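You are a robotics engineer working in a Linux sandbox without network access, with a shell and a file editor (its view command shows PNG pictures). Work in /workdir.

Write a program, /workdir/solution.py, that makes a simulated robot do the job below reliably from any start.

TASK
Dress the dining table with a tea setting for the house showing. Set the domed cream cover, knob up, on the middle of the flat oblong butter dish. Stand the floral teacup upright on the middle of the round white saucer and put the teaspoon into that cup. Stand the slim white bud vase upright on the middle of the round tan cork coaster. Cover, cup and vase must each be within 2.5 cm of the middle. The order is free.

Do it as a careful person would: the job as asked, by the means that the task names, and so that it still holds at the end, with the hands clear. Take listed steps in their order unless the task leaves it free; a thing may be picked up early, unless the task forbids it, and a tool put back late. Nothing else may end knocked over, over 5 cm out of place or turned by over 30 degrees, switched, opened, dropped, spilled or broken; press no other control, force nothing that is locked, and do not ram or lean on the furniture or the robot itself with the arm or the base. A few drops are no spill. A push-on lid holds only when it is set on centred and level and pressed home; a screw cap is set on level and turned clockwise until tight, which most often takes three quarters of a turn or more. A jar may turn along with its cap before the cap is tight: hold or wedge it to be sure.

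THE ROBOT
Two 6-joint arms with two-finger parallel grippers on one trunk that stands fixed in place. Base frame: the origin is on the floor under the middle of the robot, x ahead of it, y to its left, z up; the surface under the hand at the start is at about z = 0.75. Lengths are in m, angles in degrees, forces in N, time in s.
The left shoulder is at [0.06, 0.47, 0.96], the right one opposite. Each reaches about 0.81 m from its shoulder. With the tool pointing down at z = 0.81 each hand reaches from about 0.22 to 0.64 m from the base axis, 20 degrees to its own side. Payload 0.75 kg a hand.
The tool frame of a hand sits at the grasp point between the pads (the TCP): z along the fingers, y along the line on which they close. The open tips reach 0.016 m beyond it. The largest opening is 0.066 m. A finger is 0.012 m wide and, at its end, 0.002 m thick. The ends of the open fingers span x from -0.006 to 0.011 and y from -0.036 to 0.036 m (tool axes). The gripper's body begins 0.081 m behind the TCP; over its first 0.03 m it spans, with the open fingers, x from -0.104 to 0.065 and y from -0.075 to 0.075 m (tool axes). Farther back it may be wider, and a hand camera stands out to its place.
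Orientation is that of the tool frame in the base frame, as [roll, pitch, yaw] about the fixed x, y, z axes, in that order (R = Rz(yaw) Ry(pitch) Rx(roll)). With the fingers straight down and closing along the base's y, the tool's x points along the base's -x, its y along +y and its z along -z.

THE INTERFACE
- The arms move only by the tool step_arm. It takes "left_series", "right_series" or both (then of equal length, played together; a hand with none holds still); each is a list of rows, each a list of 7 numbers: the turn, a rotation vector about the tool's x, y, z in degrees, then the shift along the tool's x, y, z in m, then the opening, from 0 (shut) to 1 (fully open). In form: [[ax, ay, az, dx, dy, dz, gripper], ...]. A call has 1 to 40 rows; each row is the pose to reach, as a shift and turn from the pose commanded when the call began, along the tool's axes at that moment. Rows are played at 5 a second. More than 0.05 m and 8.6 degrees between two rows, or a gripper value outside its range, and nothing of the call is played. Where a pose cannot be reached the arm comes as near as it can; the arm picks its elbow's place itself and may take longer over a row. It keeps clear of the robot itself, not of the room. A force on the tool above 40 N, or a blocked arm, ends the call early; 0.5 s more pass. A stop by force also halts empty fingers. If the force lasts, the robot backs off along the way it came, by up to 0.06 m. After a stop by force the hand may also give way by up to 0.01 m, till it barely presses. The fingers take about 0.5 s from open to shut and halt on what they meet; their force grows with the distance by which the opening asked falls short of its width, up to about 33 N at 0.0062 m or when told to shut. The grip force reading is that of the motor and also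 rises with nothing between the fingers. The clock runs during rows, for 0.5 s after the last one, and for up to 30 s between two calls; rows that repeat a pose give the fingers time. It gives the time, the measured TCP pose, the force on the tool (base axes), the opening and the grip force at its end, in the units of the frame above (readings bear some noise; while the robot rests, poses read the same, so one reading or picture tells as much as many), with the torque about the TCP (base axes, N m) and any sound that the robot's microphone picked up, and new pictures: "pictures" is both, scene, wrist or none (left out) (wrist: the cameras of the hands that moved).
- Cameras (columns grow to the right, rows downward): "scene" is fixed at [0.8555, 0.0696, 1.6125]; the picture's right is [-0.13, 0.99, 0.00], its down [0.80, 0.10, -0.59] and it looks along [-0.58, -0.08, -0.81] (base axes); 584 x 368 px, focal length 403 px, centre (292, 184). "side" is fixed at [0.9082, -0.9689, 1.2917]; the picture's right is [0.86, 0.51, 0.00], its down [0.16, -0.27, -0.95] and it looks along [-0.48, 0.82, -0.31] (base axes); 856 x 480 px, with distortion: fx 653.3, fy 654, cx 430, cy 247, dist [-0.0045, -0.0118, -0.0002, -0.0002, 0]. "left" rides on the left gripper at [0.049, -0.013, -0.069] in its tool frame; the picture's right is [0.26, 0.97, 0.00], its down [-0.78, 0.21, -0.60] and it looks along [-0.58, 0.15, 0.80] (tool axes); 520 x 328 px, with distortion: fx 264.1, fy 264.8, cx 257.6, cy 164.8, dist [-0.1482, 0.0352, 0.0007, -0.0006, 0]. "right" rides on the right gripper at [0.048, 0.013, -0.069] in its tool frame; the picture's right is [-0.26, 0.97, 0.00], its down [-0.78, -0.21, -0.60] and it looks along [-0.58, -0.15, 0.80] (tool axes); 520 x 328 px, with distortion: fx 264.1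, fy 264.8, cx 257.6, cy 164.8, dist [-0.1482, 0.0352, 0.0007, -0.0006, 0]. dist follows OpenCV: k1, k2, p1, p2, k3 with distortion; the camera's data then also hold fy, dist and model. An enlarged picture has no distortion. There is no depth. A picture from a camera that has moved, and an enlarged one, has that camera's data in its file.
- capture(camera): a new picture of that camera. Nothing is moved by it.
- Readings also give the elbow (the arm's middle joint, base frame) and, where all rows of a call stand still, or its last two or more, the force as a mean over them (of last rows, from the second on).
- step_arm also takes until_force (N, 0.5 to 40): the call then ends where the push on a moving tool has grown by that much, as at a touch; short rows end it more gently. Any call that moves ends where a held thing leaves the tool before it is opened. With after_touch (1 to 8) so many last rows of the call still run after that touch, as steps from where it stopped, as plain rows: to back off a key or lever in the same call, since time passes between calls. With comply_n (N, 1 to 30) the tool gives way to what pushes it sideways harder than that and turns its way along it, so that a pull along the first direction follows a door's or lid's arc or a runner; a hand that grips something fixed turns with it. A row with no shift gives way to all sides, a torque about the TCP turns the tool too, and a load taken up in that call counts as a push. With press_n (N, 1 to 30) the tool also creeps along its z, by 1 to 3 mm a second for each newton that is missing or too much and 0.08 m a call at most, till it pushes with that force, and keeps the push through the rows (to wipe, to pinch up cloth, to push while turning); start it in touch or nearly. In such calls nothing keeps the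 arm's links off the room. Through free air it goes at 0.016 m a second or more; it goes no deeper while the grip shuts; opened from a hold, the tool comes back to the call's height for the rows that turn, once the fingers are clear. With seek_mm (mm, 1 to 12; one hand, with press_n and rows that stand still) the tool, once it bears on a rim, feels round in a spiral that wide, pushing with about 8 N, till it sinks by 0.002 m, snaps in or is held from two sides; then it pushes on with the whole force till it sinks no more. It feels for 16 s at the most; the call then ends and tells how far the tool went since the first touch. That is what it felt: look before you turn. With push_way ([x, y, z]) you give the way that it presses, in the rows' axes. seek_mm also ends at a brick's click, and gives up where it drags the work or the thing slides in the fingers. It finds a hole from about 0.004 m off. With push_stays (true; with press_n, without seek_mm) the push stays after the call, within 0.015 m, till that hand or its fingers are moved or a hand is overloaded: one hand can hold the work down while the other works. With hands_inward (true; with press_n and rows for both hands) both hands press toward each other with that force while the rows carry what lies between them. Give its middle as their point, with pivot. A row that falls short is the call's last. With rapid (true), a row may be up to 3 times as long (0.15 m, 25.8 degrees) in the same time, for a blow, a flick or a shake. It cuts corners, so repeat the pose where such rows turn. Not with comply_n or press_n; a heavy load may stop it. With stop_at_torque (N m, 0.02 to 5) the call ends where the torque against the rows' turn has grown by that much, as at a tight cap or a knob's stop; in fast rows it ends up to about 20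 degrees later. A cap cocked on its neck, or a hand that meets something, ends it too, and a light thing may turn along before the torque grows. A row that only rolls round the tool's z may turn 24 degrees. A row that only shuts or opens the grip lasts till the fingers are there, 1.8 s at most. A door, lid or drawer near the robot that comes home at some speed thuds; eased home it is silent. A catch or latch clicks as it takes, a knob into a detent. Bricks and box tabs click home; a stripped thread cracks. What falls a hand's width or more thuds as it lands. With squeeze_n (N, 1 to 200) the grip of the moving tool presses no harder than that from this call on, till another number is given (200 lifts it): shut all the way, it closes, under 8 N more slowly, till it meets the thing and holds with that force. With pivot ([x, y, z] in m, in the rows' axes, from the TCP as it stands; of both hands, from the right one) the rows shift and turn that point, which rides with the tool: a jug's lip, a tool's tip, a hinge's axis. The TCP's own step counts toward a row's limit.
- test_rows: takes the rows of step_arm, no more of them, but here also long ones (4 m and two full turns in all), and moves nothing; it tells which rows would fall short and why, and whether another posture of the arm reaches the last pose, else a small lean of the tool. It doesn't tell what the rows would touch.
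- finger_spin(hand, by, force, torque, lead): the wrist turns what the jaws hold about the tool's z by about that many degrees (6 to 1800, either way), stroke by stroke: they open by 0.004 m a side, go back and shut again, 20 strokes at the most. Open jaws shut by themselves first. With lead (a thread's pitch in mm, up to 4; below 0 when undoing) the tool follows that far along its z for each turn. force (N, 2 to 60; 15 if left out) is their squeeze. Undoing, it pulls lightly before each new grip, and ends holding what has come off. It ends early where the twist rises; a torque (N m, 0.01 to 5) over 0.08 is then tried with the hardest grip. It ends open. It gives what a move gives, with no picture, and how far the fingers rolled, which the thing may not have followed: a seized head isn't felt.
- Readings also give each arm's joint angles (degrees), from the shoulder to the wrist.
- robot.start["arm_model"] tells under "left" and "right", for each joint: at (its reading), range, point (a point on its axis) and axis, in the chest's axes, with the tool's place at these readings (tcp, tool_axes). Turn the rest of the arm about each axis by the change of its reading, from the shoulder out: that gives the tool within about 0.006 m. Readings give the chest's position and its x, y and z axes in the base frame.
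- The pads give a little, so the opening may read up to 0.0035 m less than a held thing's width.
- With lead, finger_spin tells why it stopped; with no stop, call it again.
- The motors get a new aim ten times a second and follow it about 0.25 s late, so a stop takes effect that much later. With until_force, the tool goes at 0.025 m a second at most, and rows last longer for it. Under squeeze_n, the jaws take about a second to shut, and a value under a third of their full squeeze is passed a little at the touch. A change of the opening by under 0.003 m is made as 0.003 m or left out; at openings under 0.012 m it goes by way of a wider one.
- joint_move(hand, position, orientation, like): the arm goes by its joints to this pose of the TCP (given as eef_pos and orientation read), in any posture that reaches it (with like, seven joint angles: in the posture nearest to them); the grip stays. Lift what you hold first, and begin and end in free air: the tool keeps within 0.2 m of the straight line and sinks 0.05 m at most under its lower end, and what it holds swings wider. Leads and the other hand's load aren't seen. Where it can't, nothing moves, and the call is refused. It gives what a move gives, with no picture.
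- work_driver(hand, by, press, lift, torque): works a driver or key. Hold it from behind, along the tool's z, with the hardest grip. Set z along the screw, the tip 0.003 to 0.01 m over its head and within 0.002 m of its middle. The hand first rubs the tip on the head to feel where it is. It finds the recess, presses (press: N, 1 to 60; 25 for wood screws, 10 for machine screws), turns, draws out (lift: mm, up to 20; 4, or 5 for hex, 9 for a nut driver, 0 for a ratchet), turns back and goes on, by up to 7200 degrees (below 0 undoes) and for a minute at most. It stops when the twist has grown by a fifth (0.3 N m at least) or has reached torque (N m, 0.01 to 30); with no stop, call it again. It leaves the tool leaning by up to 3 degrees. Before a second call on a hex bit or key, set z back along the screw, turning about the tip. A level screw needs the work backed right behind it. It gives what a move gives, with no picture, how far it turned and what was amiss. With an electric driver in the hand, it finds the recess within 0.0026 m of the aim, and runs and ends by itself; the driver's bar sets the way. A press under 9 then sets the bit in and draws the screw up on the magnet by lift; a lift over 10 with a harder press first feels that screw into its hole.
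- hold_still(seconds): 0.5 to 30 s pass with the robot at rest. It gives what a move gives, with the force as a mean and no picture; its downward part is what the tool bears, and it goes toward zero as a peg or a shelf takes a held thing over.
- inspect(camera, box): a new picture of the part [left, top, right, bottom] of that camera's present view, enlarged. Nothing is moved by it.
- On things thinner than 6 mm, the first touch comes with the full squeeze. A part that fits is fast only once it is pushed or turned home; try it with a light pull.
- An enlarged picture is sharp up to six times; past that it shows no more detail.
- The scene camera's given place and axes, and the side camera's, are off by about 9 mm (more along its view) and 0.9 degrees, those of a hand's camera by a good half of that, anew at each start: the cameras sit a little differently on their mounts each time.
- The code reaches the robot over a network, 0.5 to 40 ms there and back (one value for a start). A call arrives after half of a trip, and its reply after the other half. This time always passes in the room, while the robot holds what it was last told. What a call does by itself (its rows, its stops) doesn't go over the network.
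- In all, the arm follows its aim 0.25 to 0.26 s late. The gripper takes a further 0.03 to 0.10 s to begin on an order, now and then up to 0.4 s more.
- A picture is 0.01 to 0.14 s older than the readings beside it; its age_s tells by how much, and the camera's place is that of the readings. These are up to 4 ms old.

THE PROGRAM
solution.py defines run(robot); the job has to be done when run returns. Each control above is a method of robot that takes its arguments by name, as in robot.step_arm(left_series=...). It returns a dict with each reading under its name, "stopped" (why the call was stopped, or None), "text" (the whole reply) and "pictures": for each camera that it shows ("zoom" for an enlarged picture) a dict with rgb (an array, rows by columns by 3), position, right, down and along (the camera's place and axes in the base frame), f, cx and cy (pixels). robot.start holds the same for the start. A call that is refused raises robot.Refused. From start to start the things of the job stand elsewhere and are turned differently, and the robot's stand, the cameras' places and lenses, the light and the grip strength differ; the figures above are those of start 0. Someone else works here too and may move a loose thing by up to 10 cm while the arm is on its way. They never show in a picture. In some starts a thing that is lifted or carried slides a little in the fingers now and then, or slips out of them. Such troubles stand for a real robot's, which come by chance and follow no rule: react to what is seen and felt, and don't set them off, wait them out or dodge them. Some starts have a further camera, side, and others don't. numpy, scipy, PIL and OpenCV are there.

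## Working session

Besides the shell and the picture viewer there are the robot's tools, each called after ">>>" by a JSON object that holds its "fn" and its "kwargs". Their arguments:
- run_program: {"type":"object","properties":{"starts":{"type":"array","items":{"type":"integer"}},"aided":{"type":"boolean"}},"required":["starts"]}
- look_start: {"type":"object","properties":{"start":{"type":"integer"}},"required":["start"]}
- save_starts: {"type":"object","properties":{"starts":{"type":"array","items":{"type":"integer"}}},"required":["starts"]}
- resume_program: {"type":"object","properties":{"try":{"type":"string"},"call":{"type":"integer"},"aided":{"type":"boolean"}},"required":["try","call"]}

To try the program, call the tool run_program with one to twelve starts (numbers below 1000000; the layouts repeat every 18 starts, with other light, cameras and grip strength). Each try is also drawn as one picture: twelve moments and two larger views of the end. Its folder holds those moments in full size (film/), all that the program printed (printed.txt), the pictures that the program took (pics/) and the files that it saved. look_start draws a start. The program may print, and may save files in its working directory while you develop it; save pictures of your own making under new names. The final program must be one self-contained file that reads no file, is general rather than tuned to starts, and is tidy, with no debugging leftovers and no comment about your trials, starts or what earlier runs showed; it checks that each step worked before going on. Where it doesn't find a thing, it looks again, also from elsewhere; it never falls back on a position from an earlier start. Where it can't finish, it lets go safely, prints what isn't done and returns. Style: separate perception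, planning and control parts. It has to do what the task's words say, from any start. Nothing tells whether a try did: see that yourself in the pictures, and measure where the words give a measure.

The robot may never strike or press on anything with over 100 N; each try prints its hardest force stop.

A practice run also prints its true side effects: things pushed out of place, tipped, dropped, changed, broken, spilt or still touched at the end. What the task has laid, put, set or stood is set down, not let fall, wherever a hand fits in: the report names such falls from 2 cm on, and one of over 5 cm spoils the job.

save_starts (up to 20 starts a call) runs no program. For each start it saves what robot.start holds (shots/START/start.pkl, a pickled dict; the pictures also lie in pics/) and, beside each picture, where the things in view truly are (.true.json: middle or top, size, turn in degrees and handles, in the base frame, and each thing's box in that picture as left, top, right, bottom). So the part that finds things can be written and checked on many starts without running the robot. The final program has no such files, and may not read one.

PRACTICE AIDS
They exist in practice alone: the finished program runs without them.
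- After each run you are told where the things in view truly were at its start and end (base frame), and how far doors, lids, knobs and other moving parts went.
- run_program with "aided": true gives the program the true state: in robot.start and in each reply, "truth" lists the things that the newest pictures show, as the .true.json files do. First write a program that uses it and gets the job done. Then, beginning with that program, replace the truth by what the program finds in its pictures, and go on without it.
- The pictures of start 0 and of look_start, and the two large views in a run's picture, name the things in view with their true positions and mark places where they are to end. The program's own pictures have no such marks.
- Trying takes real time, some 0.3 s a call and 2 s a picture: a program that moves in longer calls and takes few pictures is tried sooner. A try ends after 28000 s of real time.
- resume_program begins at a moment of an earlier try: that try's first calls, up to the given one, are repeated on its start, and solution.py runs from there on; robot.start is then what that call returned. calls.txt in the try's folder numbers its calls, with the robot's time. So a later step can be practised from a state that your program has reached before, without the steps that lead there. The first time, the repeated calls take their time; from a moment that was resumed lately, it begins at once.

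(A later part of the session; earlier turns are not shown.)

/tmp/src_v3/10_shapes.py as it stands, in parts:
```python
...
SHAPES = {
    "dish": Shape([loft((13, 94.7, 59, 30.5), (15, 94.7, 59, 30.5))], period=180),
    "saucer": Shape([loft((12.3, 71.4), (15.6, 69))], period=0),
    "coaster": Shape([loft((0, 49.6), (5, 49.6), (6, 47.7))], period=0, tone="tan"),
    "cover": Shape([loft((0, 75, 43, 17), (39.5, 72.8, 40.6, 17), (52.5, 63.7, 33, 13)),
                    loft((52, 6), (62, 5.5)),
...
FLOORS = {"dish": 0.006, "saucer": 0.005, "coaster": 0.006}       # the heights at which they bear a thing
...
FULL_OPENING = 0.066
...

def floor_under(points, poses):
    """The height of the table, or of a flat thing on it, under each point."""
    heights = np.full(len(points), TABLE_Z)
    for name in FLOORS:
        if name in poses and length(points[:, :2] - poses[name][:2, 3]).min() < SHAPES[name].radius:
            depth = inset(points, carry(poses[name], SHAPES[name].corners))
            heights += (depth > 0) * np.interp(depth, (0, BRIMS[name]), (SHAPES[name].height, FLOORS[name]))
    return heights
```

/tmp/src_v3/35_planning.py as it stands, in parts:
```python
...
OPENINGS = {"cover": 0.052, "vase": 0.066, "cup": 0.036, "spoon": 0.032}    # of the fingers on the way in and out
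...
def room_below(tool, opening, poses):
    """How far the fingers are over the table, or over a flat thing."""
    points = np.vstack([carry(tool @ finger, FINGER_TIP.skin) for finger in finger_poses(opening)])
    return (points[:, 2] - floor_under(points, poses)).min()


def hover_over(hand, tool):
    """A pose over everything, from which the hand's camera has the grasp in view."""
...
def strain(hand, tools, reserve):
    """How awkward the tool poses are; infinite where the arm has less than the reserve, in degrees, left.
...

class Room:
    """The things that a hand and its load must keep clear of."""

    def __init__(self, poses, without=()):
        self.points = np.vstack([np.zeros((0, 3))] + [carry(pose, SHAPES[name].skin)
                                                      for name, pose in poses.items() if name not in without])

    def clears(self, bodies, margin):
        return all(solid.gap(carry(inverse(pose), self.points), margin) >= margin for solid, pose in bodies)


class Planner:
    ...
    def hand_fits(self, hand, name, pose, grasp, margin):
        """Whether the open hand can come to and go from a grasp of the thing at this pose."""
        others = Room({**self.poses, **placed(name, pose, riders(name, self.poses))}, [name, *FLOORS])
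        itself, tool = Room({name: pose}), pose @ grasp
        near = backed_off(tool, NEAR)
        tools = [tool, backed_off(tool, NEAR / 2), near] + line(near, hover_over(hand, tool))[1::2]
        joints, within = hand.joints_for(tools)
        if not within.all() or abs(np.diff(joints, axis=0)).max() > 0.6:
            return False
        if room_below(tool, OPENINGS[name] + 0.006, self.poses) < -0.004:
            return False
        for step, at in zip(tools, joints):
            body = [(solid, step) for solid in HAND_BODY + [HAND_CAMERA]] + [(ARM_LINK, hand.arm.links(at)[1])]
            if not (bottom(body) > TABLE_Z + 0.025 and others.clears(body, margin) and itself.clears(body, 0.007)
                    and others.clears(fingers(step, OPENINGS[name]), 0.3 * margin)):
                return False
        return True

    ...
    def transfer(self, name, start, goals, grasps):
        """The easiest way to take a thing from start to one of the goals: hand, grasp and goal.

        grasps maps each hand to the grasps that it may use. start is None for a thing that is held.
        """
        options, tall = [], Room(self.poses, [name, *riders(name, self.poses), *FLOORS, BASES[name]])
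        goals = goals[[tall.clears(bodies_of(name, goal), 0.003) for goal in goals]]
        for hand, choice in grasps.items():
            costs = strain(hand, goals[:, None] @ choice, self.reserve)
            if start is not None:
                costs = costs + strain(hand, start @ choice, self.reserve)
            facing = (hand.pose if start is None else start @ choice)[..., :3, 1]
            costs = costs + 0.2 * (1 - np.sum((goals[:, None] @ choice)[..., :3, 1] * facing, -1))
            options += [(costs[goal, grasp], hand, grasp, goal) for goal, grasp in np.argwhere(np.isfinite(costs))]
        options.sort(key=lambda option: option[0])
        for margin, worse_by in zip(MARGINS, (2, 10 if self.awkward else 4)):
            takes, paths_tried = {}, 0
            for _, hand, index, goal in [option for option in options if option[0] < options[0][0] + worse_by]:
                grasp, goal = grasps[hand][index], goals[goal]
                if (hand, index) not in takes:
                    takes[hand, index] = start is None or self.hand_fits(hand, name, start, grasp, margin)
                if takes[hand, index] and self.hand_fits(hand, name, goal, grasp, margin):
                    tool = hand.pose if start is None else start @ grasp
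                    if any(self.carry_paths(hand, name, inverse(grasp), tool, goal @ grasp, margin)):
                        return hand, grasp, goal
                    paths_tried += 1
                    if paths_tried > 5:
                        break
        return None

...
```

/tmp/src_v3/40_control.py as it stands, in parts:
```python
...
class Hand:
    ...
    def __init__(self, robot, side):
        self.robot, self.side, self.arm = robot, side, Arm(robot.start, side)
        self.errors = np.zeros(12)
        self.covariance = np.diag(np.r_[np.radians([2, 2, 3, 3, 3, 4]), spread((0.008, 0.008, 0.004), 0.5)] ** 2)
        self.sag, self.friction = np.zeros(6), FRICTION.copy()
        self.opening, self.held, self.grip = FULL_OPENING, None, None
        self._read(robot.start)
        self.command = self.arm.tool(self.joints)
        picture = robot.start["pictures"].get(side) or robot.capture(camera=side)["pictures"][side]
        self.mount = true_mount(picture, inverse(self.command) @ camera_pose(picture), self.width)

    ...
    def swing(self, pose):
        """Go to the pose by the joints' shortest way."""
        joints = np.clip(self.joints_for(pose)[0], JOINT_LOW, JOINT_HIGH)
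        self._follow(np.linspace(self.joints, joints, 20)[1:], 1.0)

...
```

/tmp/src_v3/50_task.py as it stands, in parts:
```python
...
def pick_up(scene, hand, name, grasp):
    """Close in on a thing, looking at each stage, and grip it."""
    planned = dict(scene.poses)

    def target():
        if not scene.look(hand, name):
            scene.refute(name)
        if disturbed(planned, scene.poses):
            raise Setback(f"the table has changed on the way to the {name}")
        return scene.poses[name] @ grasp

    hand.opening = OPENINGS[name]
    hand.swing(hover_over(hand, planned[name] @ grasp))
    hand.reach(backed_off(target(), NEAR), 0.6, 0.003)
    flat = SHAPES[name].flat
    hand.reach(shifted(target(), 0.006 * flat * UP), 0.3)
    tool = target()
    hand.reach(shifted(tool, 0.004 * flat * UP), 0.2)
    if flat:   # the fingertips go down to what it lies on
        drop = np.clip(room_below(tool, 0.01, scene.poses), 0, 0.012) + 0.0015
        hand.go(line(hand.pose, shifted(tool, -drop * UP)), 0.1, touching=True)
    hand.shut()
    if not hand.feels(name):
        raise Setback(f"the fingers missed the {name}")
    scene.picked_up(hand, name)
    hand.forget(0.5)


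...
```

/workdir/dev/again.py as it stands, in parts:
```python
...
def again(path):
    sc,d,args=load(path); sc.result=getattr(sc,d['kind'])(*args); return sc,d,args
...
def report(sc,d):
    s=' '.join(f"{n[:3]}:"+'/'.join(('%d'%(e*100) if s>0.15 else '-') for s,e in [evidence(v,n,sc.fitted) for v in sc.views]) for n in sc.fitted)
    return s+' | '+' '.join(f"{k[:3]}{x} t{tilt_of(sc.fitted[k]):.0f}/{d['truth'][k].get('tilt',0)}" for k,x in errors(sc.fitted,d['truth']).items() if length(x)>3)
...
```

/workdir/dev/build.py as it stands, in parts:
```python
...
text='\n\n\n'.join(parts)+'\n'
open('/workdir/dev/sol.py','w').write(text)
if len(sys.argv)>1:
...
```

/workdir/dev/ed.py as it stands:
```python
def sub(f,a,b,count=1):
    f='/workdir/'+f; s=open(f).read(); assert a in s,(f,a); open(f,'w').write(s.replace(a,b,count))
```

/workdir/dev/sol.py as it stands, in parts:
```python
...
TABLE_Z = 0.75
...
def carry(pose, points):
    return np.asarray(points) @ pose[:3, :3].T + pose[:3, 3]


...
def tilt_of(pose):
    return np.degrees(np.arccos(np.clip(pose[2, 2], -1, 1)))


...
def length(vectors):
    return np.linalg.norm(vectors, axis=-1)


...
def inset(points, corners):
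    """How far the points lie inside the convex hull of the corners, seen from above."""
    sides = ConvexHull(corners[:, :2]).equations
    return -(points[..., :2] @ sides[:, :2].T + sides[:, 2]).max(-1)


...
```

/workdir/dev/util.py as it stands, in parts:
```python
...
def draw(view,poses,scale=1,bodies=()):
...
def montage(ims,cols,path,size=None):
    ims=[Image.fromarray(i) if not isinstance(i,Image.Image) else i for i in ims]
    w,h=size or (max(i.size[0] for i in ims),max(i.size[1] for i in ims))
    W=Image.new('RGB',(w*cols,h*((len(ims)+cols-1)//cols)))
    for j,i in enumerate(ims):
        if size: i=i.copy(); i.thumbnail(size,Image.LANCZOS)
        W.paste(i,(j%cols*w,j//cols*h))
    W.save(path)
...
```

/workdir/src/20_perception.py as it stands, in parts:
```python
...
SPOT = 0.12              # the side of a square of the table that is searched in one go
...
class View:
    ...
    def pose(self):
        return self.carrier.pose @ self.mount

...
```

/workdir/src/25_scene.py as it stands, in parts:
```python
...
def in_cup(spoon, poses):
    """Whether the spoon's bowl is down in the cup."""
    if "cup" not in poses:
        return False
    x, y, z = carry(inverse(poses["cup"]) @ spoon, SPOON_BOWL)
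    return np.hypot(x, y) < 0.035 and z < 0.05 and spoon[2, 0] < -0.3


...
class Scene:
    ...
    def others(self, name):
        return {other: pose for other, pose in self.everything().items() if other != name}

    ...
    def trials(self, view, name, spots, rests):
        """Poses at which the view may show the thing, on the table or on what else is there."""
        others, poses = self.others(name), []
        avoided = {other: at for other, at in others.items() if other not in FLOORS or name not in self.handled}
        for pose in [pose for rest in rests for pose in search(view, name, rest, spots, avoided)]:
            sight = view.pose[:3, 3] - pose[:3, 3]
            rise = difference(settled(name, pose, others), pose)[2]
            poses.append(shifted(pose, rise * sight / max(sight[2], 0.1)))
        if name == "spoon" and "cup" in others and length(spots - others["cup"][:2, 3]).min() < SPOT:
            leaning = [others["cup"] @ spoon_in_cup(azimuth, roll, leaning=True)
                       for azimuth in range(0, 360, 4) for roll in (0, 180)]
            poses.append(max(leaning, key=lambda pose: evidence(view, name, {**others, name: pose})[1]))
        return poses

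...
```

View /tmp/m.png

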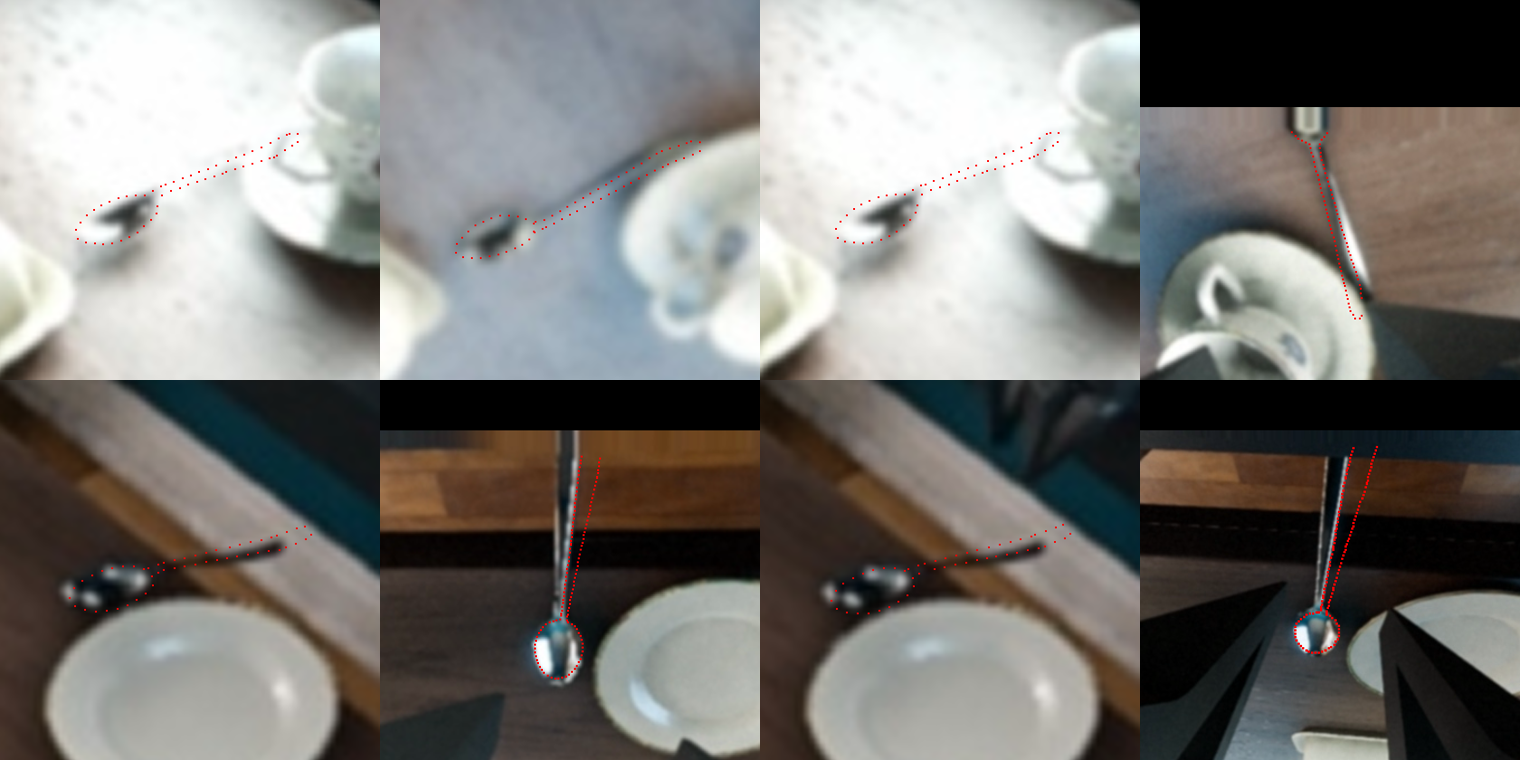

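```bash
cd /workdir && cat > /tmp/e2.py <<'EOF'
import sys; sys.path.insert(0,'/workdir/dev')
from ed import sub
sub('src/25_scene.py','''        if name == "spoon" and "cup" in others and length(spots - others["cup"][:2, 3]).min() < SPOT:
''','''        lying = name in self.poses and not in_cup(self.poses[name], others)
        if name == "spoon" and not lying and "cup" in others and length(spots - others["cup"][:2, 3]).min() < SPOT:
''')
sub('src/10_shapes.py','''def floor_under(points, poses):
    """The height of the table, or of a flat thing on it, under each point."""
    heights = np.full(len(points), TABLE_Z)
    for name in FLOORS:
        if name in poses and length(points[:, :2] - poses[name][:2, 3]).min() < SHAPES[name].radius:
            depth = inset(points, carry(poses[name], SHAPES[name].corners))
            heights += (depth > 0) * np.interp''','''def floor_under(points, poses, margin=0.0):
    """The height of the table, or of a flat thing on it that is grown by the margin, under each point."""
    heights = np.full(len(points), TABLE_Z)
    for name in FLOORS:
        if name in poses and length(points[:, :2] - poses[name][:2, 3]).min() < SHAPES[name].radius + margin:
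            depth = inset(points, carry(poses[name], SHAPES[name].corners))
            heights += (depth > -margin) * np.interp''')
sub('src/35_planning.py','''floor_under(points, poses)).min()


def hover''','''floor_under(points, poses, 0.003)).min()


def hover''')
sub('src/35_planning.py','''room_below(tool, OPENINGS[name] + 0.006, self.poses) < -0.004''','''room_below(tool, OPENINGS[name], self.poses) < -0.003''')
sub('src/50_task.py','''        drop = np.clip(room_below(tool, 0.01, scene.poses), 0, 0.012) + 0.0015
''','''        room = min(room_below(tool, opening, scene.poses) for opening in (0.01, hand.opening))
        drop = np.clip(room, 0, 0.012) + 0.0015
''')
sub('src/35_planning.py','''class Room:
''','''def repeats(hand, tools):
    """How often the hand has already tried to grasp at about these tool poses."""
    return sum((length(tools[:, :3, 3] - tried[:3, 3]) < 0.015) &
               (np.sum(tools[:, :3, :3] * tried[:3, :3], (1, 2)) > 1 + 2 * np.cos(np.radians(20)))
               for tried in hand.tried)


class Room:
''')
sub('src/35_planning.py','''                costs = costs + strain(hand, start @ choice, self.reserve)
''','''                costs = costs + strain(hand, start @ choice, self.reserve) + 1.5 * repeats(hand, start @ choice)
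''')
sub('src/40_control.py','''        self.opening, self.held, self.grip = FULL_OPENING, None, None
''','''        self.opening, self.held, self.grip = FULL_OPENING, None, None
        self.tried = []        # the poses at which it has set out to grasp
''')
sub('src/50_task.py','''    hand.opening = OPENINGS[name]
    hand.swing(''','''    hand.tried.append(planned[name] @ grasp)
    hand.opening = OPENINGS[name]
    hand.swing(''')
EOF
python3 /tmp/e2.py && python3 dev/build.py x_debug && cat dev/t_plan.py | head -30 && export OMP_NUM_THREADS=1 && (python3 dev/t_plan.py plain 0 18 2>&1 | tail -5 | cut -c1-200)
```

```text
from util import *
import sol
sol.true_mount=lambda p,m,o:m
np.set_printoptions(suppress=True,precision=2,linewidth=200)
def simulate(s,poses):
    r=type('R',(),{'start':shot(s)}); hands={h:Hand(r,h) for h in HANDS}; sc=Scene(r,hands); sc.poses=poses
    sc.table_points=np.vstack([carry(pose, 0.8 * SHAPES[name].corners)[:, :2] for name, pose in layout(s).items()]+[carry(pose, 0.8 * SHAPES[name].corners)[:, :2] for name, pose in poses.items()])
    out=f'{s:2d}'; ag=Agenda(sc)
    for leg in range(10):
        if not ag.open_steps(): break
        t=time.time(); st=ag.advance(); room=not st; st=st or ag.make_room()
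        if not st: out+=f' | NONE {ag.open_steps()} {time.time()-t:.0f}s'; break
        name,hand,g,goal=st; tl=lambda T:round(180-tilt_of(T)); a,b=sc.poses[name]@g,goal@g
        bend=np.degrees(hand.joints_for([a,b])[0][:,2].min())
        awk=not any(np.allclose(g,x) for x in GRASPS[name])
        out+=f" | {'ASIDE ' if room else ''}{name[:3]}{'*' if awk else ''} {hand.side[0]} t{tl(a)}/{tl(b)} b{bend:.0f}"+(f' {time.time()-t:.0f}s' if time.time()-t>3 else '')+(f' via' if is_stopover(name,goal) else '')
        if name=='spoon' and not is_stopover(name,goal): goal=shifted(goal,-0.003*UP)
        sc.poses={**sc.poses,**placed(name,goal,riders(name,sc.poses))}
    else: out+=' | NONE loop'
    return out
def free(name,pose,poses):
    others={k:v for k,v in poses.items() if k!=name}
    return Room(others,FLOORS if name in('spoon',) else ()).clears(bodies_of(name,pose),0.002) and 0.3<pose[0,3]<0.72
def scenario(kind,seed):
    rng=np.random.default_rng(seed); s=seed%18; poses=layout(s)
    def seat(n): S=seats(n,poses); poses[n]=S[np.argmin([angle_between(x,poses[n]) for x in S])]
    while True:
        if kind=='moved':
            name=list(BASES)[rng.integers(4)] if rng.random()<0.75 else list(FLOORS)[rng.integers(3)]
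            a=rng.uniform(0,6.3); pose=shifted(poses[name],rng.uniform(0.05,0.1)*np.array([np.cos(a),np.sin(a),0]))
 13 | cov l t50/50 b27 | cup l t10/10 b51 | spo r t0/45 b47 | vas r t0/0 b58
 14 | cov l t30/30 b50 | cup l t10/10 b52 | spo l t20/25 b51 | vas r t15/15 b46
 15 | cov l t50/50 b34 | cup l t10/10 b50 | spo l t0/45 b43 | vas r t15/15 b57
 16 | cov l t30/30 b41 | cup l t10/10 b55 | spo l t20/25 b52 | vas r t0/0 b68
 17 | cov l t30/30 b57 via | cov r t40/40 b44 | cup l t10/10 b50 | spo r t0/45 b55 | vas r t45/45 b46
```

>>> {"fn": "run_program", "kwargs": {"starts": [11,13,16,27,28,29,30,31], "aided": true}}

```text
start 11: the program ran to its end; ended at 334 s after 196 calls; force stops 0; side effects: none; picture: runs/014_start11/film.png
truly, at the start (base frame, m): butter dish lid middle [0.562, 0.286, 0.787], turned 90.0 degrees; butter dish top [0.59, -0.02, 0.756], turned 90.0 degrees; floral teacup middle [0.332, 0.23, 0.783], turned 0.0 degrees; saucer top [0.338, 0.027, 0.755], turned 65.0 degrees; teaspoon middle [0.42, -0.1, 0.757], turned 0.0 degrees; bud vase middle [0.508, -0.289, 0.825], turned 77.0 degrees; coaster top [0.379, -0.3, 0.756], turned -12.0 degrees; gold-rimmed saucer middle [0.338, 0.027, 0.759], turned 65.0 degrees; coaster middle [0.379, -0.3, 0.753], turned -12.0 degrees; butter dish middle [0.59, -0.02, 0.758], turned 90.0 degrees
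truly, at the end (base frame, m): butter dish lid middle [0.591, -0.02, 0.794], turned 90.0 degrees; butter dish top [0.59, -0.02, 0.756], turned 90.0 degrees; floral teacup middle [0.35, 0.028, 0.788], turned -3.0 degrees; saucer top [0.338, 0.027, 0.755], turned 65.0 degrees; teaspoon middle [0.307, 0.037, 0.811], turned -16.0 degrees; bud vase middle [0.378, -0.3, 0.831], turned 77.0 degrees; coaster top [0.379, -0.3, 0.756], turned -12.0 degrees; coaster middle [0.379, -0.3, 0.753], turned -12.0 degrees
the table has changed on the way to the spoon
the fingers missed the spoon
done: set the cover on the butter dish
done: stand the cup on the saucer
done: put the spoon into the cup
done: stand the vase on the coaster
end: cover 1 cup 3 spoon 44 vase 1
looks 40 cpu 89

start 13: the program ran to its end; ended at 312 s after 180 calls; force stops 0; side effects: none; picture: runs/014_start13/film.png
truly, at the start (base frame, m): butter dish lid middle [0.642, 0.286, 0.787], turned 90.0 degrees; butter dish top [0.59, -0.041, 0.756], turned 90.0 degrees; floral teacup middle [0.349, 0.145, 0.783], turned 0.0 degrees; saucer top [0.434, 0.002, 0.755], turned 85.0 degrees; teaspoon middle [0.326, -0.213, 0.757], turned 71.0 degrees; bud vase middle [0.549, -0.316, 0.825], turned -99.0 degrees; coaster top [0.439, -0.277, 0.756], turned 177.0 degrees; coaster middle [0.439, -0.277, 0.753], turned 177.0 degrees; gold-rimmed saucer middle [0.434, 0.002, 0.759], turned 85.0 degrees; butter dish middle [0.59, -0.041, 0.758], turned 90.0 degrees
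truly, at the end (base frame, m): butter dish lid middle [0.592, -0.039, 0.794], turned 90.0 degrees; butter dish top [0.59, -0.041, 0.756], turned 90.0 degrees; floral teacup middle [0.446, -0.002, 0.788], turned -20.0 degrees; saucer top [0.434, 0.002, 0.755], turned 85.0 degrees; teaspoon middle [0.422, 0.03, 0.81], turned -69.0 degrees; bud vase middle [0.436, -0.278, 0.831], turned -94.0 degrees; coaster top [0.439, -0.277, 0.756], turned 177.0 degrees; coaster middle [0.439, -0.277, 0.753], turned 177.0 degrees
done: set the cover on the butter dish
done: stand the cup on the saucer
done: put the spoon into the cup
done: stand the vase on the coaster
end: cover 3 cup 2 spoon 40 vase 3
looks 41 cpu 75

start 16: the program ran to its end; ended at 276 s after 160 calls; force stops 0; side effects: none; picture: runs/014_start16/film.png
truly, at the start (base frame, m): butter dish lid middle [0.525, 0.286, 0.787], turned 90.0 degrees; butter dish top [0.532, 0.003, 0.756], turned 95.0 degrees; floral teacup middle [0.314, 0.343, 0.783], turned 0.0 degrees; saucer top [0.339, 0.06, 0.755], turned 0.0 degrees; teaspoon middle [0.319, -0.05, 0.757], turned 0.0 degrees; bud vase middle [0.496, -0.257, 0.825], turned -82.0 degrees; coaster top [0.347, -0.217, 0.756], turned 33.0 degrees; gold-rimmed saucer middle [0.339, 0.06, 0.759], turned 0.0 degrees; coaster middle [0.347, -0.217, 0.753], turned 33.0 degrees; butter dish middle [0.532, 0.003, 0.758], turned 95.0 degrees
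truly, at the end (base frame, m): butter dish lid middle [0.535, 0.003, 0.794], turned 95.0 degrees; butter dish top [0.532, 0.003, 0.756], turned 95.0 degrees; floral teacup middle [0.35, 0.061, 0.788], turned -1.0 degrees; saucer top [0.339, 0.06, 0.755], turned 0.0 degrees; teaspoon middle [0.309, 0.072, 0.81], turned -17.0 degrees; bud vase middle [0.345, -0.217, 0.831], turned -89.0 degrees; coaster top [0.347, -0.217, 0.756], turned 33.0 degrees; coaster middle [0.347, -0.217, 0.753], turned 33.0 degrees
done: set the cover on the butter dish
done: stand the cup on the saucer
done: put the spoon into the cup
done: stand the vase on the coaster
end: cover 3 cup 4 spoon 42 vase 2
looks 33 cpu 82

start 27: the program ran to its end; ended at 318 s after 189 calls; force stops 0; side effects: none; picture: runs/014_start27/film.png
truly, at the start (base frame, m): butter dish lid middle [0.705, 0.13, 0.787], turned 90.0 degrees; butter dish top [0.59, -0.042, 0.756], turned 90.0 degrees; floral teacup middle [0.428, 0.163, 0.783], turned 0.0 degrees; saucer top [0.44, -0.012, 0.755], turned 0.0 degrees; teaspoon middle [0.321, -0.168, 0.757], turned 109.0 degrees; bud vase middle [0.587, -0.192, 0.825], turned 31.0 degrees; coaster top [0.444, -0.235, 0.756], turned 34.0 degrees; coaster middle [0.444, -0.235, 0.753], turned 34.0 degrees; gold-rimmed saucer middle [0.44, -0.012, 0.759], turned 0.0 degrees; butter dish middle [0.59, -0.042, 0.758], turned 90.0 degrees
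truly, at the end (base frame, m): butter dish lid middle [0.594, -0.042, 0.794], turned 90.0 degrees; butter dish top [0.59, -0.042, 0.756], turned 90.0 degrees; floral teacup middle [0.451, -0.013, 0.788], turned 0.0 degrees; saucer top [0.44, -0.012, 0.755], turned 0.0 degrees; teaspoon middle [0.464, 0.002, 0.811], turned -151.0 degrees; bud vase middle [0.441, -0.235, 0.831], turned 28.0 degrees; coaster top [0.444, -0.235, 0.756], turned 34.0 degrees; coaster middle [0.444, -0.235, 0.753], turned 34.0 degrees
the left arm stopped: stopped in row 4 (left hand): the held thing left the tool; the commanded pose is now the measured one
the cover has slipped from the fingers
done: set the cover on the butter dish
done: stand the cup on the saucer
done: put the spoon into the cup
done: stand the vase on the coaster
end: cover 4 cup 3 spoon 20 vase 3
looks 38 cpu 85

start 28: the program ran to its end; ended at 305 s after 176 calls; force stops 0; side effects: none; picture: runs/014_start28/film.png
truly, at the start (base frame, m): butter dish lid middle [0.634, 0.251, 0.787], turned 90.0 degrees; butter dish top [0.59, 0.041, 0.756], turned 90.0 degrees; floral teacup middle [0.457, 0.249, 0.783], turned 0.0 degrees; saucer top [0.366, 0.062, 0.755], turned 147.0 degrees; teaspoon middle [0.348, -0.109, 0.757], turned -148.0 degrees; bud vase middle [0.588, -0.134, 0.825], turned -85.0 degrees; coaster top [0.404, -0.251, 0.756], turned -140.0 degrees; gold-rimmed saucer middle [0.366, 0.062, 0.759], turned 147.0 degrees; coaster middle [0.404, -0.251, 0.753], turned -140.0 degrees; butter dish middle [0.59, 0.041, 0.758], turned 90.0 degrees
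truly, at the end (base frame, m): butter dish lid middle [0.591, 0.041, 0.794], turned 90.0 degrees; butter dish top [0.59, 0.041, 0.756], turned 90.0 degrees; floral teacup middle [0.376, 0.06, 0.788], turned -8.0 degrees; saucer top [0.366, 0.062, 0.755], turned 147.0 degrees; teaspoon middle [0.38, 0.087, 0.811], turned -125.0 degrees; bud vase middle [0.402, -0.252, 0.831], turned -58.0 degrees; coaster top [0.404, -0.251, 0.756], turned -140.0 degrees; coaster middle [0.404, -0.251, 0.753], turned -140.0 degrees
the table has changed on the way to the cover
done: set the cover on the butter dish
done: stand the cup on the saucer
done: put the spoon into the cup
done: stand the vase on the coaster
end: cover 1 cup 4 spoon 27 vase 2
looks 36 cpu 91

start 29: the program ran to its end; ended at 242 s after 143 calls; force stops 0; side effects: none; picture: runs/014_start29/film.png
truly, at the start (base frame, m): butter dish lid middle [0.562, 0.286, 0.787], turned 90.0 degrees; butter dish top [0.59, -0.02, 0.756], turned 90.0 degrees; floral teacup middle [0.332, 0.23, 0.783], turned 0.0 degrees; saucer top [0.338, 0.027, 0.755], turned 65.0 degrees; teaspoon middle [0.42, -0.1, 0.757], turned 0.0 degrees; bud vase middle [0.508, -0.289, 0.825], turned 77.0 degrees; coaster top [0.379, -0.3, 0.756], turned -12.0 degrees; coaster middle [0.379, -0.3, 0.753], turned -12.0 degrees; gold-rimmed saucer middle [0.338, 0.027, 0.759], turned 65.0 degrees; butter dish middle [0.59, -0.02, 0.758], turned 90.0 degrees
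truly, at the end (base frame, m): butter dish lid middle [0.592, -0.023, 0.794], turned 89.0 degrees; butter dish top [0.59, -0.02, 0.756], turned 90.0 degrees; floral teacup middle [0.348, 0.027, 0.788], turned -2.0 degrees; saucer top [0.338, 0.027, 0.755], turned 65.0 degrees; teaspoon middle [0.314, 0.052, 0.812], turned -48.0 degrees; bud vase middle [0.377, -0.3, 0.831], turned 72.0 degrees; coaster top [0.379, -0.3, 0.756], turned -12.0 degrees; coaster middle [0.379, -0.3, 0.753], turned -12.0 degrees
done: set the cover on the butter dish
done: stand the cup on the saucer
done: put the spoon into the cup
done: stand the vase on the coaster
end: cover 4 cup 4 spoon 42 vase 2
looks 33 cpu 62

start 30: the program ran to its end; ended at 262 s after 148 calls; force stops 0; side effects: none; picture: runs/014_start30/film.png
truly, at the start (base frame, m): butter dish lid middle [0.54, 0.31, 0.787], turned 90.0 degrees; butter dish top [0.582, 0.119, 0.756], turned 83.0 degrees; floral teacup middle [0.331, 0.404, 0.783], turned 0.0 degrees; saucer top [0.39, 0.156, 0.755], turned 0.0 degrees; teaspoon middle [0.331, 0.035, 0.757], turned -179.0 degrees; bud vase middle [0.565, -0.044, 0.825], turned -167.0 degrees; coaster top [0.362, -0.072, 0.756], turned 150.0 degrees; coaster middle [0.362, -0.072, 0.753], turned 150.0 degrees; gold-rimmed saucer middle [0.39, 0.156, 0.759], turned 0.0 degrees; butter dish middle [0.582, 0.119, 0.758], turned 83.0 degrees
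truly, at the end (base frame, m): butter dish lid middle [0.585, 0.12, 0.794], turned 83.0 degrees; butter dish top [0.582, 0.119, 0.756], turned 83.0 degrees; floral teacup middle [0.401, 0.153, 0.788], turned -2.0 degrees; saucer top [0.39, 0.156, 0.755], turned 0.0 degrees; teaspoon middle [0.396, 0.184, 0.812], turned -107.0 degrees; bud vase middle [0.36, -0.073, 0.831], turned 173.0 degrees; coaster top [0.362, -0.072, 0.756], turned 150.0 degrees
done: set the cover on the butter dish
done: stand the cup on the saucer
done: put the spoon into the cup
done: stand the vase on the coaster
end: cover 3 cup 4 spoon 31 vase 2
looks 33 cpu 76

start 31: the program ran to its end; ended at 607 s after 378 calls; force stops 10, the hardest at 40 N; side effects: none; picture: runs/014_start31/film.png
truly, at the start (base frame, m): butter dish lid middle [0.642, 0.286, 0.787], turned 90.0 degrees; butter dish top [0.59, -0.041, 0.756], turned 90.0 degrees; floral teacup middle [0.349, 0.145, 0.783], turned 0.0 degrees; saucer top [0.434, 0.002, 0.755], turned 85.0 degrees; teaspoon middle [0.326, -0.213, 0.757], turned 71.0 degrees; bud vase middle [0.549, -0.316, 0.825], turned -99.0 degrees; coaster top [0.439, -0.277, 0.756], turned 177.0 degrees; gold-rimmed saucer middle [0.434, 0.002, 0.759], turned 85.0 degrees; coaster middle [0.439, -0.277, 0.753], turned 177.0 degrees
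truly, at the end (base frame, m): butter dish lid middle [0.574, -0.025, 0.794], turned 88.0 degrees; butter dish top [0.577, -0.032, 0.756], turned 89.0 degrees; floral teacup middle [0.446, -0.003, 0.788], turned -21.0 degrees; saucer top [0.434, 0.002, 0.755], turned 85.0 degrees; teaspoon middle [0.459, 0.015, 0.81], turned -157.0 degrees; bud vase middle [0.438, -0.278, 0.831], turned -93.0 degrees; coaster top [0.439, -0.277, 0.756], turned 177.0 degrees; coaster middle [0.439, -0.277, 0.753], turned 177.0 degrees
the left arm stopped: stopped in row 4 (left hand): the force on the tool passed its limit at 40 N (the readings are from after the stop); the commanded pose is now the measured one
the left arm stopped: stopped in row 5 (left hand): the force on the tool passed its limit at 40 N (the readings are from after the stop); the commanded pose is now the measured one
the left arm stopped: stopped in row 6 (left hand): the force on the tool passed its limit at 40 N (the readings are from after the stop); the commanded pose is now the measured one
the left arm stopped: stopped in row 4 (left hand): the force on the tool passed its limit at 40 N (the readings are from after the stop); the commanded pose is now the measured one
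the left arm stopped: stopped in row 3 (left hand): the force on the tool passed its limit at 40 N (the readings are from after the stop); the commanded pose is now the measured one
the left arm stopped: stopped in row 3 (left hand): the force on the tool passed its limit at 40 N (the readings are from after the stop); the commanded pose is now the measured one
the left arm stopped: stopped in row 6 (left hand): the force on the tool passed its limit at 40 N (the readings are from after the stop); the commanded pose is now the measured one
the left arm stopped: stopped in row 3 (left hand): the force on the tool passed its limit at 40 N (the readings are from after the stop); the commanded pose is now the measured one
the left hand does not get where it is sent
the left hand does not get where it is sent
the left arm stopped: stopped in row 4 (left hand): the force on the tool passed its limit at 40 N (the readings are from after the stop); the commanded pose is now the measured one
the left hand does not get where it is sent
the left arm stopped: stopped in row 3 (left hand): the force on the tool passed its limit at 40 N (the readings are from after the stop); the commanded pose is now the measured one
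the left hand does not get where it is sent
the left hand does not get where it is sent
the left hand does not get where it is sent
done: set the cover on the butter dish
done: stand the cup on the saucer
done: put the spoon into the cup
done: stand the vase on the coaster
end: cover 8 cup 1 spoon 22 vase 1
looks 61 cpu 128
```

```bash
cd /workdir && grep -v "find\|corr" runs/014_start31/log.txt | head -64 | cut -c1-250
```

```text
[10 9s] LOOK 1 dis:96/96/96 sau:93/97/97 coa:94/91/97 cov:98/97/93 vas:94/93/97 cup:76/82/85 spo:62/51/82
[10 9s]     err [9.7 5.7 0. ] cov[-4.6 -0.   0.2]
[10 9s] plan cover left goal [598. -34. 756.] tilt 50 q [-43.  16.  32.  -5.  25.   6.] cpu 0.0
[13 48s] LOOK 2 dis:97/99 sau:97/- coa:94/- cov:-/98 vas:94/80 cup:97/- spo:63/-
[13 48s]     err [9.7 5.4 0. ] cov[-5.1 -0.6  0.2]
[15 53s] reach miss [-1.  -1.3  1.6 -0.2 -0.1 -0.1] cpu 0.0
[17 53s] LOOK 3 dis:97/99 sau:97/- coa:94/- cov:-/96 vas:94/- cup:99/- spo:63/-
[17 53s]     err [8.9 5.7 0. ] cov[-4.4 -0.4  0.2]
[20 60s] reach miss [ 0.1 -0.9  0.5 -0.1 -0.1 -0.1] cpu 0.0
[22 60s] LOOK 4 dis:97/98 sau:97/- coa:94/- cov:-/93 vas:94/- cup:99/- spo:64/-
[22 60s]     err [8.8 5.7 0. ] cov[-4.5 -0.1  0.2]
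[22 60s] reach miss [-0.2 -0.6 -0.2 -0.2 -0.1  0.2] cpu 0.0
[23 62s] shut width 22.4 z 822.6 cpu 0.0
[23 62s] pick_up ok cpu 2.4
[24 64s] MOVED cover [0.642, 0.286, 0.787] -> [0.638, 0.287, 0.794] yaw 90.0 90.0 tilt 1
[26 64s] LOOK 5 dis:97/99 sau:98/- coa:94/- vas:94/- cup:99/- spo:63/- cov:-/89
[26 64s]     err [ 8.8  5.7 -0. ] cov[-3.7  0.  -0.9]t1
[26 64s] safest_path heights 2 3 3 3 3 3 2 3 3 4 5 5 5 5 5 5 5 5 4 4 4 4 4 3 3 cpu 0.5
[29 73s] LOOK 6 dis:98/- sau:97/- coa:97/- vas:-/80 cup:-/- spo:-/- cov:94/89
[29 73s]     err [ 9.2  5.6 -0. ] coa[ 2.  -3.5  0. ] cov[-0.3 -0.9 -1.7]t3
[34 80s] STOPPED stopped in row 4 (left hand): the force on the tool passed its limit at 40 N (the readings are from after the stop); the commanded pose is now the measured one | time: 80.0 left_eef_pos: [0.591, -0.0307, 0.841] left_orientation: [-17
[34 80s] SETBACK in reach the left arm stopped: stopped in row 4 (left hand): the force on the tool passed its limit at 40 N (the readings are from after the stop); the commanded pose is now the measured one
[34 80s] SETBACK in bring the left arm stopped: stopped in row 4 (left hand): the force on the tool passed its limit at 40 N (the readings are from after the stop); the commanded pose is now the measured one
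[35 82s] shut width 22.5 z 839.6 cpu 0.0
[36 83s] STOPPED stopped in row 5 (left hand): the force on the tool passed its limit at 40 N (the readings are from after the stop); the commanded pose is now the measured one | time: 83.4 left_eef_pos: [0.585, -0.0249, 0.8414] left_orientation: [-1
[37 85s] shut width 22.5 z 839.7 cpu 0.0
[40 87s] LOOK 7 dis:98/- sau:97/- coa:93/- vas:94/77 cup:88/- spo:66/- cov:81/93
[40 87s]     err [ 9.5  5.5 -0. ] coa[ 1.7 -3.5 -0. ] cov[ 0.  -0.8 -1.3]t3
[40 87s] safest_path heights 2 3 3 cpu 0.5
[41 90s] STOPPED stopped in row 6 (left hand): the force on the tool passed its limit at 40 N (the readings are from after the stop); the commanded pose is now the measured one | time: 90.2 left_eef_pos: [0.579, -0.0206, 0.8563] left_orientation: [-1
[41 90s] SETBACK in bring the left arm stopped: stopped in row 6 (left hand): the force on the tool passed its limit at 40 N (the readings are from after the stop); the commanded pose is now the measured one
[42 92s] shut width 22.5 z 855.0 cpu 0.0
[45 94s] LOOK 8 dis:98/- sau:97/- coa:93/- vas:93/85 cup:88/- spo:64/- cov:74/94
[45 94s]     err [ 9.2  5.5 -0. ] coa[ 2.1 -3.4 -0. ] cov[-1.6 -0.3 -0.9]t1
[45 94s] safest_path heights 3 3 3 3 cpu 0.4
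[46 96s] STOPPED stopped in row 4 (left hand): the force on the tool passed its limit at 40 N (the readings are from after the stop); the commanded pose is now the measured one | time: 96.1 left_eef_pos: [0.5782, -0.0198, 0.8585] left_orientation: [-
[46 96s] SETBACK in bring the left arm stopped: stopped in row 4 (left hand): the force on the tool passed its limit at 40 N (the readings are from after the stop); the commanded pose is now the measured one
[47 98s] shut width 22.5 z 856.1 cpu 0.0
[47 98s] safest_path heights 3 3 4 4 4 4 5 5 5 5 5 5 5 4 3 3 3 3 3 3 3 3 3 cpu 0.6
[49 108s] put_back ok cpu 0.6
[50 109s] open width 51.5 z 827.4 cpu 0.0
[50 109s] deliver ok cpu 5.4
[59 118s] LOOK 9 dis:97/96/96 sau:98/98/96 coa:92/92/96 vas:94/91/98 cup:-/90/83 spo:62/46/76 cov:98/96/92
[59 118s]     err [8.6 6.3 0. ] cov[-4.7  0.   0.2]
[59 118s] plan cover left goal [598. -34. 756.] tilt 50 q [-43.  17.  33.  -6.  24.   7.] cpu 0.0
[62 127s] LOOK 10 dis:97/98 sau:98/- coa:93/- vas:94/80 cup:96/- spo:61/- cov:-/98
[62 127s]     err [ 8.6  6.1 -0. ] cov[-5.4  0.   0.2]
[64 132s] reach miss [-1.6 -0.7  0.8 -0.1  0.2  0.2] cpu 0.0
[66 132s] LOOK 11 dis:98/99 sau:98/- coa:93/- vas:94/- cup:99/- spo:64/- cov:-/95
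[66 132s]     err [ 8.6  6.1 -0. ] cov[-4.8  0.   0.2]
[68 137s] reach miss [ 0.2 -1.  -0.   0.   0.2  0.1] cpu 0.0
[70 137s] LOOK 12 dis:97/99 sau:98/- coa:94/- vas:94/- cup:98/- spo:62/- cov:-/90
[70 137s]     err [ 8.6  6.3 -0. ] cov[-4.8  0.   0.2]
[70 137s] reach miss [ 0.3 -1.  -0.4 -0.1  0.2  0.4] cpu 0.0
[71 140s] shut width 22.4 z 822.4 cpu 0.0
[71 140s] pick_up ok cpu 2.1
[72 141s] MOVED cover [0.642, 0.294, 0.787] -> [0.638, 0.295, 0.798] yaw 89.0 89.0 tilt 1
[74 141s] LOOK 13 dis:98/99 sau:98/- coa:93/- vas:94/- cup:99/- spo:63/- cov:-/85
[74 141s]     err [ 8.6  5.9 -0. ] cov[-4.8 -1.3 -0.8]t1
[74 141s] safest_path heights 2 3 3 3 3 3 3 3 3 3 4 5 5 5 5 5 5 5 4 4 4 4 4 3 3 cpu 0.6
[77 150s] LOOK 14 dis:98/- sau:98/- coa:98/- vas:-/77 cup:-/- spo:-/- cov:87/91
[77 150s]     err [ 9.1  5.9 -0. ] coa[ 2.4 -3.5  0. ] cov[-0.3 -0.1 -1.3]t1
[82 158s] STOPPED stopped in row 3 (left hand): the force on the tool passed its limit at 40 N (the readings are from after the stop); the commanded pose is now the measured one | time: 157.6 left_eef_pos: [0.5889, -0.0303, 0.8418] left_orientation: 
[82 158s] SETBACK in reach the left arm stopped: stopped in row 3 (left hand): the force on the tool passed its limit at 40 N (the readings are from after the stop); the commanded pose is now the measured one
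```

```bash
cd /workdir && n=$(grep -n "plan spoon" runs/014_start11/log.txt | sed -n 1p | cut -d: -f1); sed -n "$((n-4)),$((n+44))p" runs/014_start11/log.txt | cut -c1-200
```

```text
[82 150s] LOOK 17 dis:95/88/93 sau:97/96/95 coa:92/99/96 vas:89/77/91 spo:70/60/85 cov:86/84/91 cup:86/76/75
[82 150s]     left corr [-0.3 -0.1  1.6 -0.5  0.6 -0.1] w 66.0
[82 150s]     right corr [-0.5  0.8 -0.3  0.1 -0.   0. ] w 66.0
[82 150s]     err [5.2 4.5 0. ] 
[82 150s] plan spoon right goal [315.  61. 810.] tilt 45 q [51. 27. 49. 50. 69. 76.] cpu 0.1
[85 157s] LOOK 18 dis:96/98 sau:97/- coa:93/93 vas:89/99 spo:74/83 cov:79/94 cup:85/85
[85 157s]     right corr [ 2.7  0.1  0.3 -0.5  0.3 -0.1] w 31.9
[85 157s]     err [ 5.   4.7 -0. ] 
[86 161s] MOVED spoon [0.42, -0.1, 0.757] -> [0.365, -0.073, 0.757] yaw 0.0 -1.0 tilt 13
[87 162s] reach miss [ 1.6  1.2  0.6  0.4 -0.2 -0. ] cpu 0.0
[90 162s] find spoon spots 4 -> [371. -68. 750.] 0.75 cpu 2.1
[90 162s] LOOK 19 dis:96/98 sau:97/- coa:93/93 vas:90/- spo:69/89 cov:86/96 cup:86/-
[90 162s]     right corr [-0.1 -1.5 -0.4  0.  -0.1 -0.1] w 31.9
[90 162s]     err [ 5.   4.2 -0. ] spo[1.  0.6 0.2]t13
[90 162s] SETBACK in pick_up the table has changed on the way to the spoon
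[98 174s] find spoon spots 4 -> [373. -69. 750.] 0.68 cpu 2.4
[98 174s] LOOK 20 dis:96/90/94 sau:97/95/94 coa:91/98/97 vas:90/76/91 spo:68/30/56 cov:86/86/90 cup:86/73/75
[98 174s]     left corr [-0.   0.4 -0.5  0.1  0.   0.1] w 66.0
[98 174s]     right corr [-1.  -0.1 -1.6  0.3 -0.   0. ] w 66.0
[98 174s]     err [4.9 4.5 0. ] spo[-6.9  1.8  0.2]t13
[98 174s] plan spoon right goal [333.  70. 810.] tilt 26 q [ 58.  32.  49.  22.  56. -57.] cpu 0.1
[102 184s] find spoon spots 4 -> [370. -69. 750.] 0.75 cpu 1.5
[102 184s] LOOK 21 dis:95/- sau:97/97 coa:91/- vas:90/- spo:70/60 cov:81/- cup:83/91
[102 184s]     right corr [ 0.1 -0.8  0.   0.3 -0.9  0.1] w 31.9
[102 184s]     err [5.1 4.5 0. ] spo[-8.6  2.1  0.2]t13
[104 190s] reach miss [ 0.1 -0.   0.5 -0.1  0.  -0.2] cpu 0.0
[107 190s] find spoon spots 4 -> [370. -69. 750.] 0.76 cpu 1.9
[107 190s] LOOK 22 dis:96/- sau:97/95 coa:91/- vas:90/- spo:69/61 cov:86/- cup:86/92
[107 190s]     right corr [ 1.8  0.6 -0.4 -0.3  0.3  0.1] w 31.9
[107 190s]     err [5.1 4.5 0. ] spo[-9.8  1.   0.2]t13
[112 201s] reach miss [ 0.7  0.6  1.6  0.2 -0.2 -0.1] cpu 0.0
[114 201s] LOOK 23 dis:96/- sau:95/97 coa:91/- vas:90/- spo:66/82 cov:86/- cup:87/-
[114 201s]     right corr [ 0.1  0.3 -0.7  0.  -0.  -0.3] w 31.9
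[114 201s]     err [5.  4.5 0. ] spo[-8.6  0.5  0.2]t13
[116 204s] reach miss [0.4 0.7 0.1 0.1 0.1 0.1] cpu 0.0
[118 208s] MOVED spoon [0.365, -0.073, 0.757] -> [0.366, -0.067, 0.757] yaw -1.0 3.0 tilt 0
[118 208s] shut width 0.0 z 767.9 cpu 0.0
[118 208s] SETBACK in pick_up the fingers missed the spoon
[119 210s] open width 30.0 z 768.2 cpu 0.0
[124 220s] LOOK 24 dis:96/88/91 sau:97/95/94 coa:90/99/97 vas:90/75/91 spo:71/69/82 cov:84/86/86 cup:85/75/76
[124 220s]     left corr [0.2 0.3 0.3 0.1 0.  0. ] w 66.0
[124 220s]     right corr [-1.2  0.3  0.8  0.1  0.2 -0. ] w 66.0
[124 220s]     err [4.7 4.1 0. ] spo[-3.   0.   0.2]
[124 220s] plan spoon left goal [303.  33. 809.] tilt 15 q [-57.  37.  57. -14.  81. -50.] cpu 0.1
[127 229s] LOOK 25 dis:96/99 sau:97/93 coa:93/94 vas:88/97 spo:74/75 cov:85/69 cup:81/91
[127 229s]     left corr [-0.8 -0.2 -1.8 -0.2 -0.4 -0.5] w 31.9
[127 229s]     err [5. 4. 0.] 
[128 234s] reach miss [ 0.3  1.6  0.5 -0.2  0.2  0. ] cpu 0.0
[130 234s] LOOK 26 dis:97/99 sau:96/99 coa:93/- vas:89/- spo:69/88 cov:87/81 cup:86/93
```

```bash
cd /workdir && export OMP_NUM_THREADS=1 && grep -h "STOPPED" runs/*/log.txt | grep -v "left the tool" | wc -l; for d in runs/*; do c=$(grep STOPPED $d/log.txt 2>/dev/null | grep -vc "left the tool"); [ "$c" != 0 ] && echo $d $c; done; grep -h " plan " runs/*/log.txt | grep -o "plan [a-z]* .* q \[.*\]" | awk -F'[][]' '{split($4,q," "); split($1,a," "); if (q[3]+0<45) print a[2], q[3]+0, q[5]+0}' | sort | uniq -c | tr '\n' ';'; echo; python3 dev/t_plan.py plain 0 18 | cut -c1-200; python3 - <<'EOF'
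import sys; sys.path.insert(0,'/workdir/dev')
from again import *
ims=[]
for n in (19,22,23):
    sc,d,a=again(f'runs/014_start11/state{n}.pkl'); print(report(sc,d), d['truth']['spoon'], 'tool', a[0].pose[:3,3], 180-tilt_of(a[0].pose))
    ims.append(draw(sc.views[1],sc.fitted))
montage(ims,2,'/tmp/m.png')
EOF
```

```text
11
runs/011_start15 1
runs/014_start31 10
      1 cover 26 30;      1 cover 29 30;      2 cover 32 25;      3 cover 33 22;      1 cover 33 24;      1 cover 33 25;      2 cover 34 26;      2 cover 35 31;      1 cover 35 32;      1 cover 36 63;      1 cover 37 29;      1 cover 37 31;      2 cover 37 36;      1 cover 37 45;      1 cover 37 46;      1 cover 38 55;      1 cover 39 43;      1 cover 39 54;      2 cover 41 39;      1 cover 41 68;      1 cover 43 39;      2 cover 44 37;      3 cover 44 41;      1 cover 44 65;      1 spoon 31 47;      1 spoon 35 41;      1 spoon 42 29;      1 spoon 44 49;      1 spoon 44 50;      1 vase 32 88;
  0 | cov l t40/40 b35 | cup l t10/10 b56 | spo l t30/15 b43 | vas r t0/0 b57
  1 | cov l t30/30 b37 | cup l t10/10 b54 | spo r t0/45 b55 | vas r t30/30 b58
  2 | cov l t30/30 b58 via | cov r t30/30 b42 | cup l t10/10 b64 | spo r t10/35 b69 | vas r t0/0 b54
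  3 | cov l t30/30 b46 | cup l t10/10 b56 | spo l t20/25 b45 | vas r t0/0 b71
  4 | cov l t40/40 b43 | cup l t10/10 b64 | spo r t0/45 b43 | vas r t0/0 b59
  5 | cov l t0/0 b44 via | cov r t40/40 b36 | cup l t10/10 b70 | spo r t20/25 b48 | vas r t0/0 b63
  6 | cov l t30/30 b46 via | cov r t30/30 b49 | cup l t10/10 b57 via | cup r t10/10 b51 | spo r t10/35 b51 | vas r t15/15 b53
  7 | cov l t15/15 b51 via | cov r t40/40 b32 | cup l t10/10 b52 | spo r t10/35 b73 | vas r t15/15 b60
  8 | cov l t0/0 b53 via | cov r t40/40 b44 | cup l t10/10 b53 | spo r t10/35 b63 | vas r t15/15 b60
  9 | cov l t50/50 b32 | cup l t10/10 b52 | spo r t10/35 b55 | vas r t15/15 b46
 10 | cov l t40/40 b43 | cup l t10/10 b52 | spo r t10/35 b48 | vas r t30/30 b55
 11 | cov l t50/50 b36 | cup l t10/10 b55 | spo r t0/45 b56 | vas r t0/0 b68
 12 | cov l t30/30 b50 | cup l t10/10 b85 | spo l t0/45 b59 | vas r t30/30 b40
 13 | cov l t50/50 b27 | cup l t10/10 b51 | spo r t0/45 b47 | vas r t0/0 b58
 14 | cov l t30/30 b50 | cup l t10/10 b52 | spo l t20/25 b51 | vas r t15/15 b46
 15 | cov l t50/50 b34 | cup l t10/10 b50 | spo l t0/45 b43 | vas r t15/15 b57
 16 | cov l t30/30 b41 | cup l t10/10 b55 | spo l t20/25 b52 | vas r t0/0 b68
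 17 | cov l t30/30 b57 via | cov r t40/40 b44 | cup l t10/10 b50 | spo r t0/45 b55 | vas r t45/45 b46
dis:96/98 sau:97/- coa:93/93 vas:90/- spo:69/89 cov:86/96 cup:86/- |  {'name': 'teaspoon', 'centre': [0.365, -0.073, 0.757], 'size': [0.14, 0.029, 0.014], 'yaw': -1.0, 'tilt': 13, 'foot_top_z': [0.747, 0.768], 'handles': [[0.346, -0.073, 0.757]]} tool [ 0.4 -0.1  0.8] 0.36415959664108755
dis:96/- sau:97/95 coa:91/- vas:90/- spo:69/61 cov:86/- cup:86/92 | spo[-9.8  1.   0.2] t0/13 {'name': 'teaspoon', 'centre': [0.365, -0.073, 0.757], 'size': [0.14, 0.029, 0.014], 'yaw': -1.0, 'tilt': 13, 'foot_top_z': [0.747, 0.768], 'handles': [[0.346, -0.073, 0.757]]} tool [ 0.3 -0.1  0.8] 19.711338909204073
dis:96/- sau:95/97 coa:91/- vas:90/- spo:66/82 cov:86/- cup:87/- | spo[-8.6  0.5  0.2] t0/13 {'name': 'teaspoon', 'centre': [0.365, -0.073, 0.757], 'size': [0.14, 0.029, 0.014], 'yaw': -1.0, 'tilt': 13, 'foot_top_z': [0.747, 0.768], 'handles': [[0.346, -0.073, 0.757]]} tool [ 0.3 -0.1  0.8] 19.850480180818124
```

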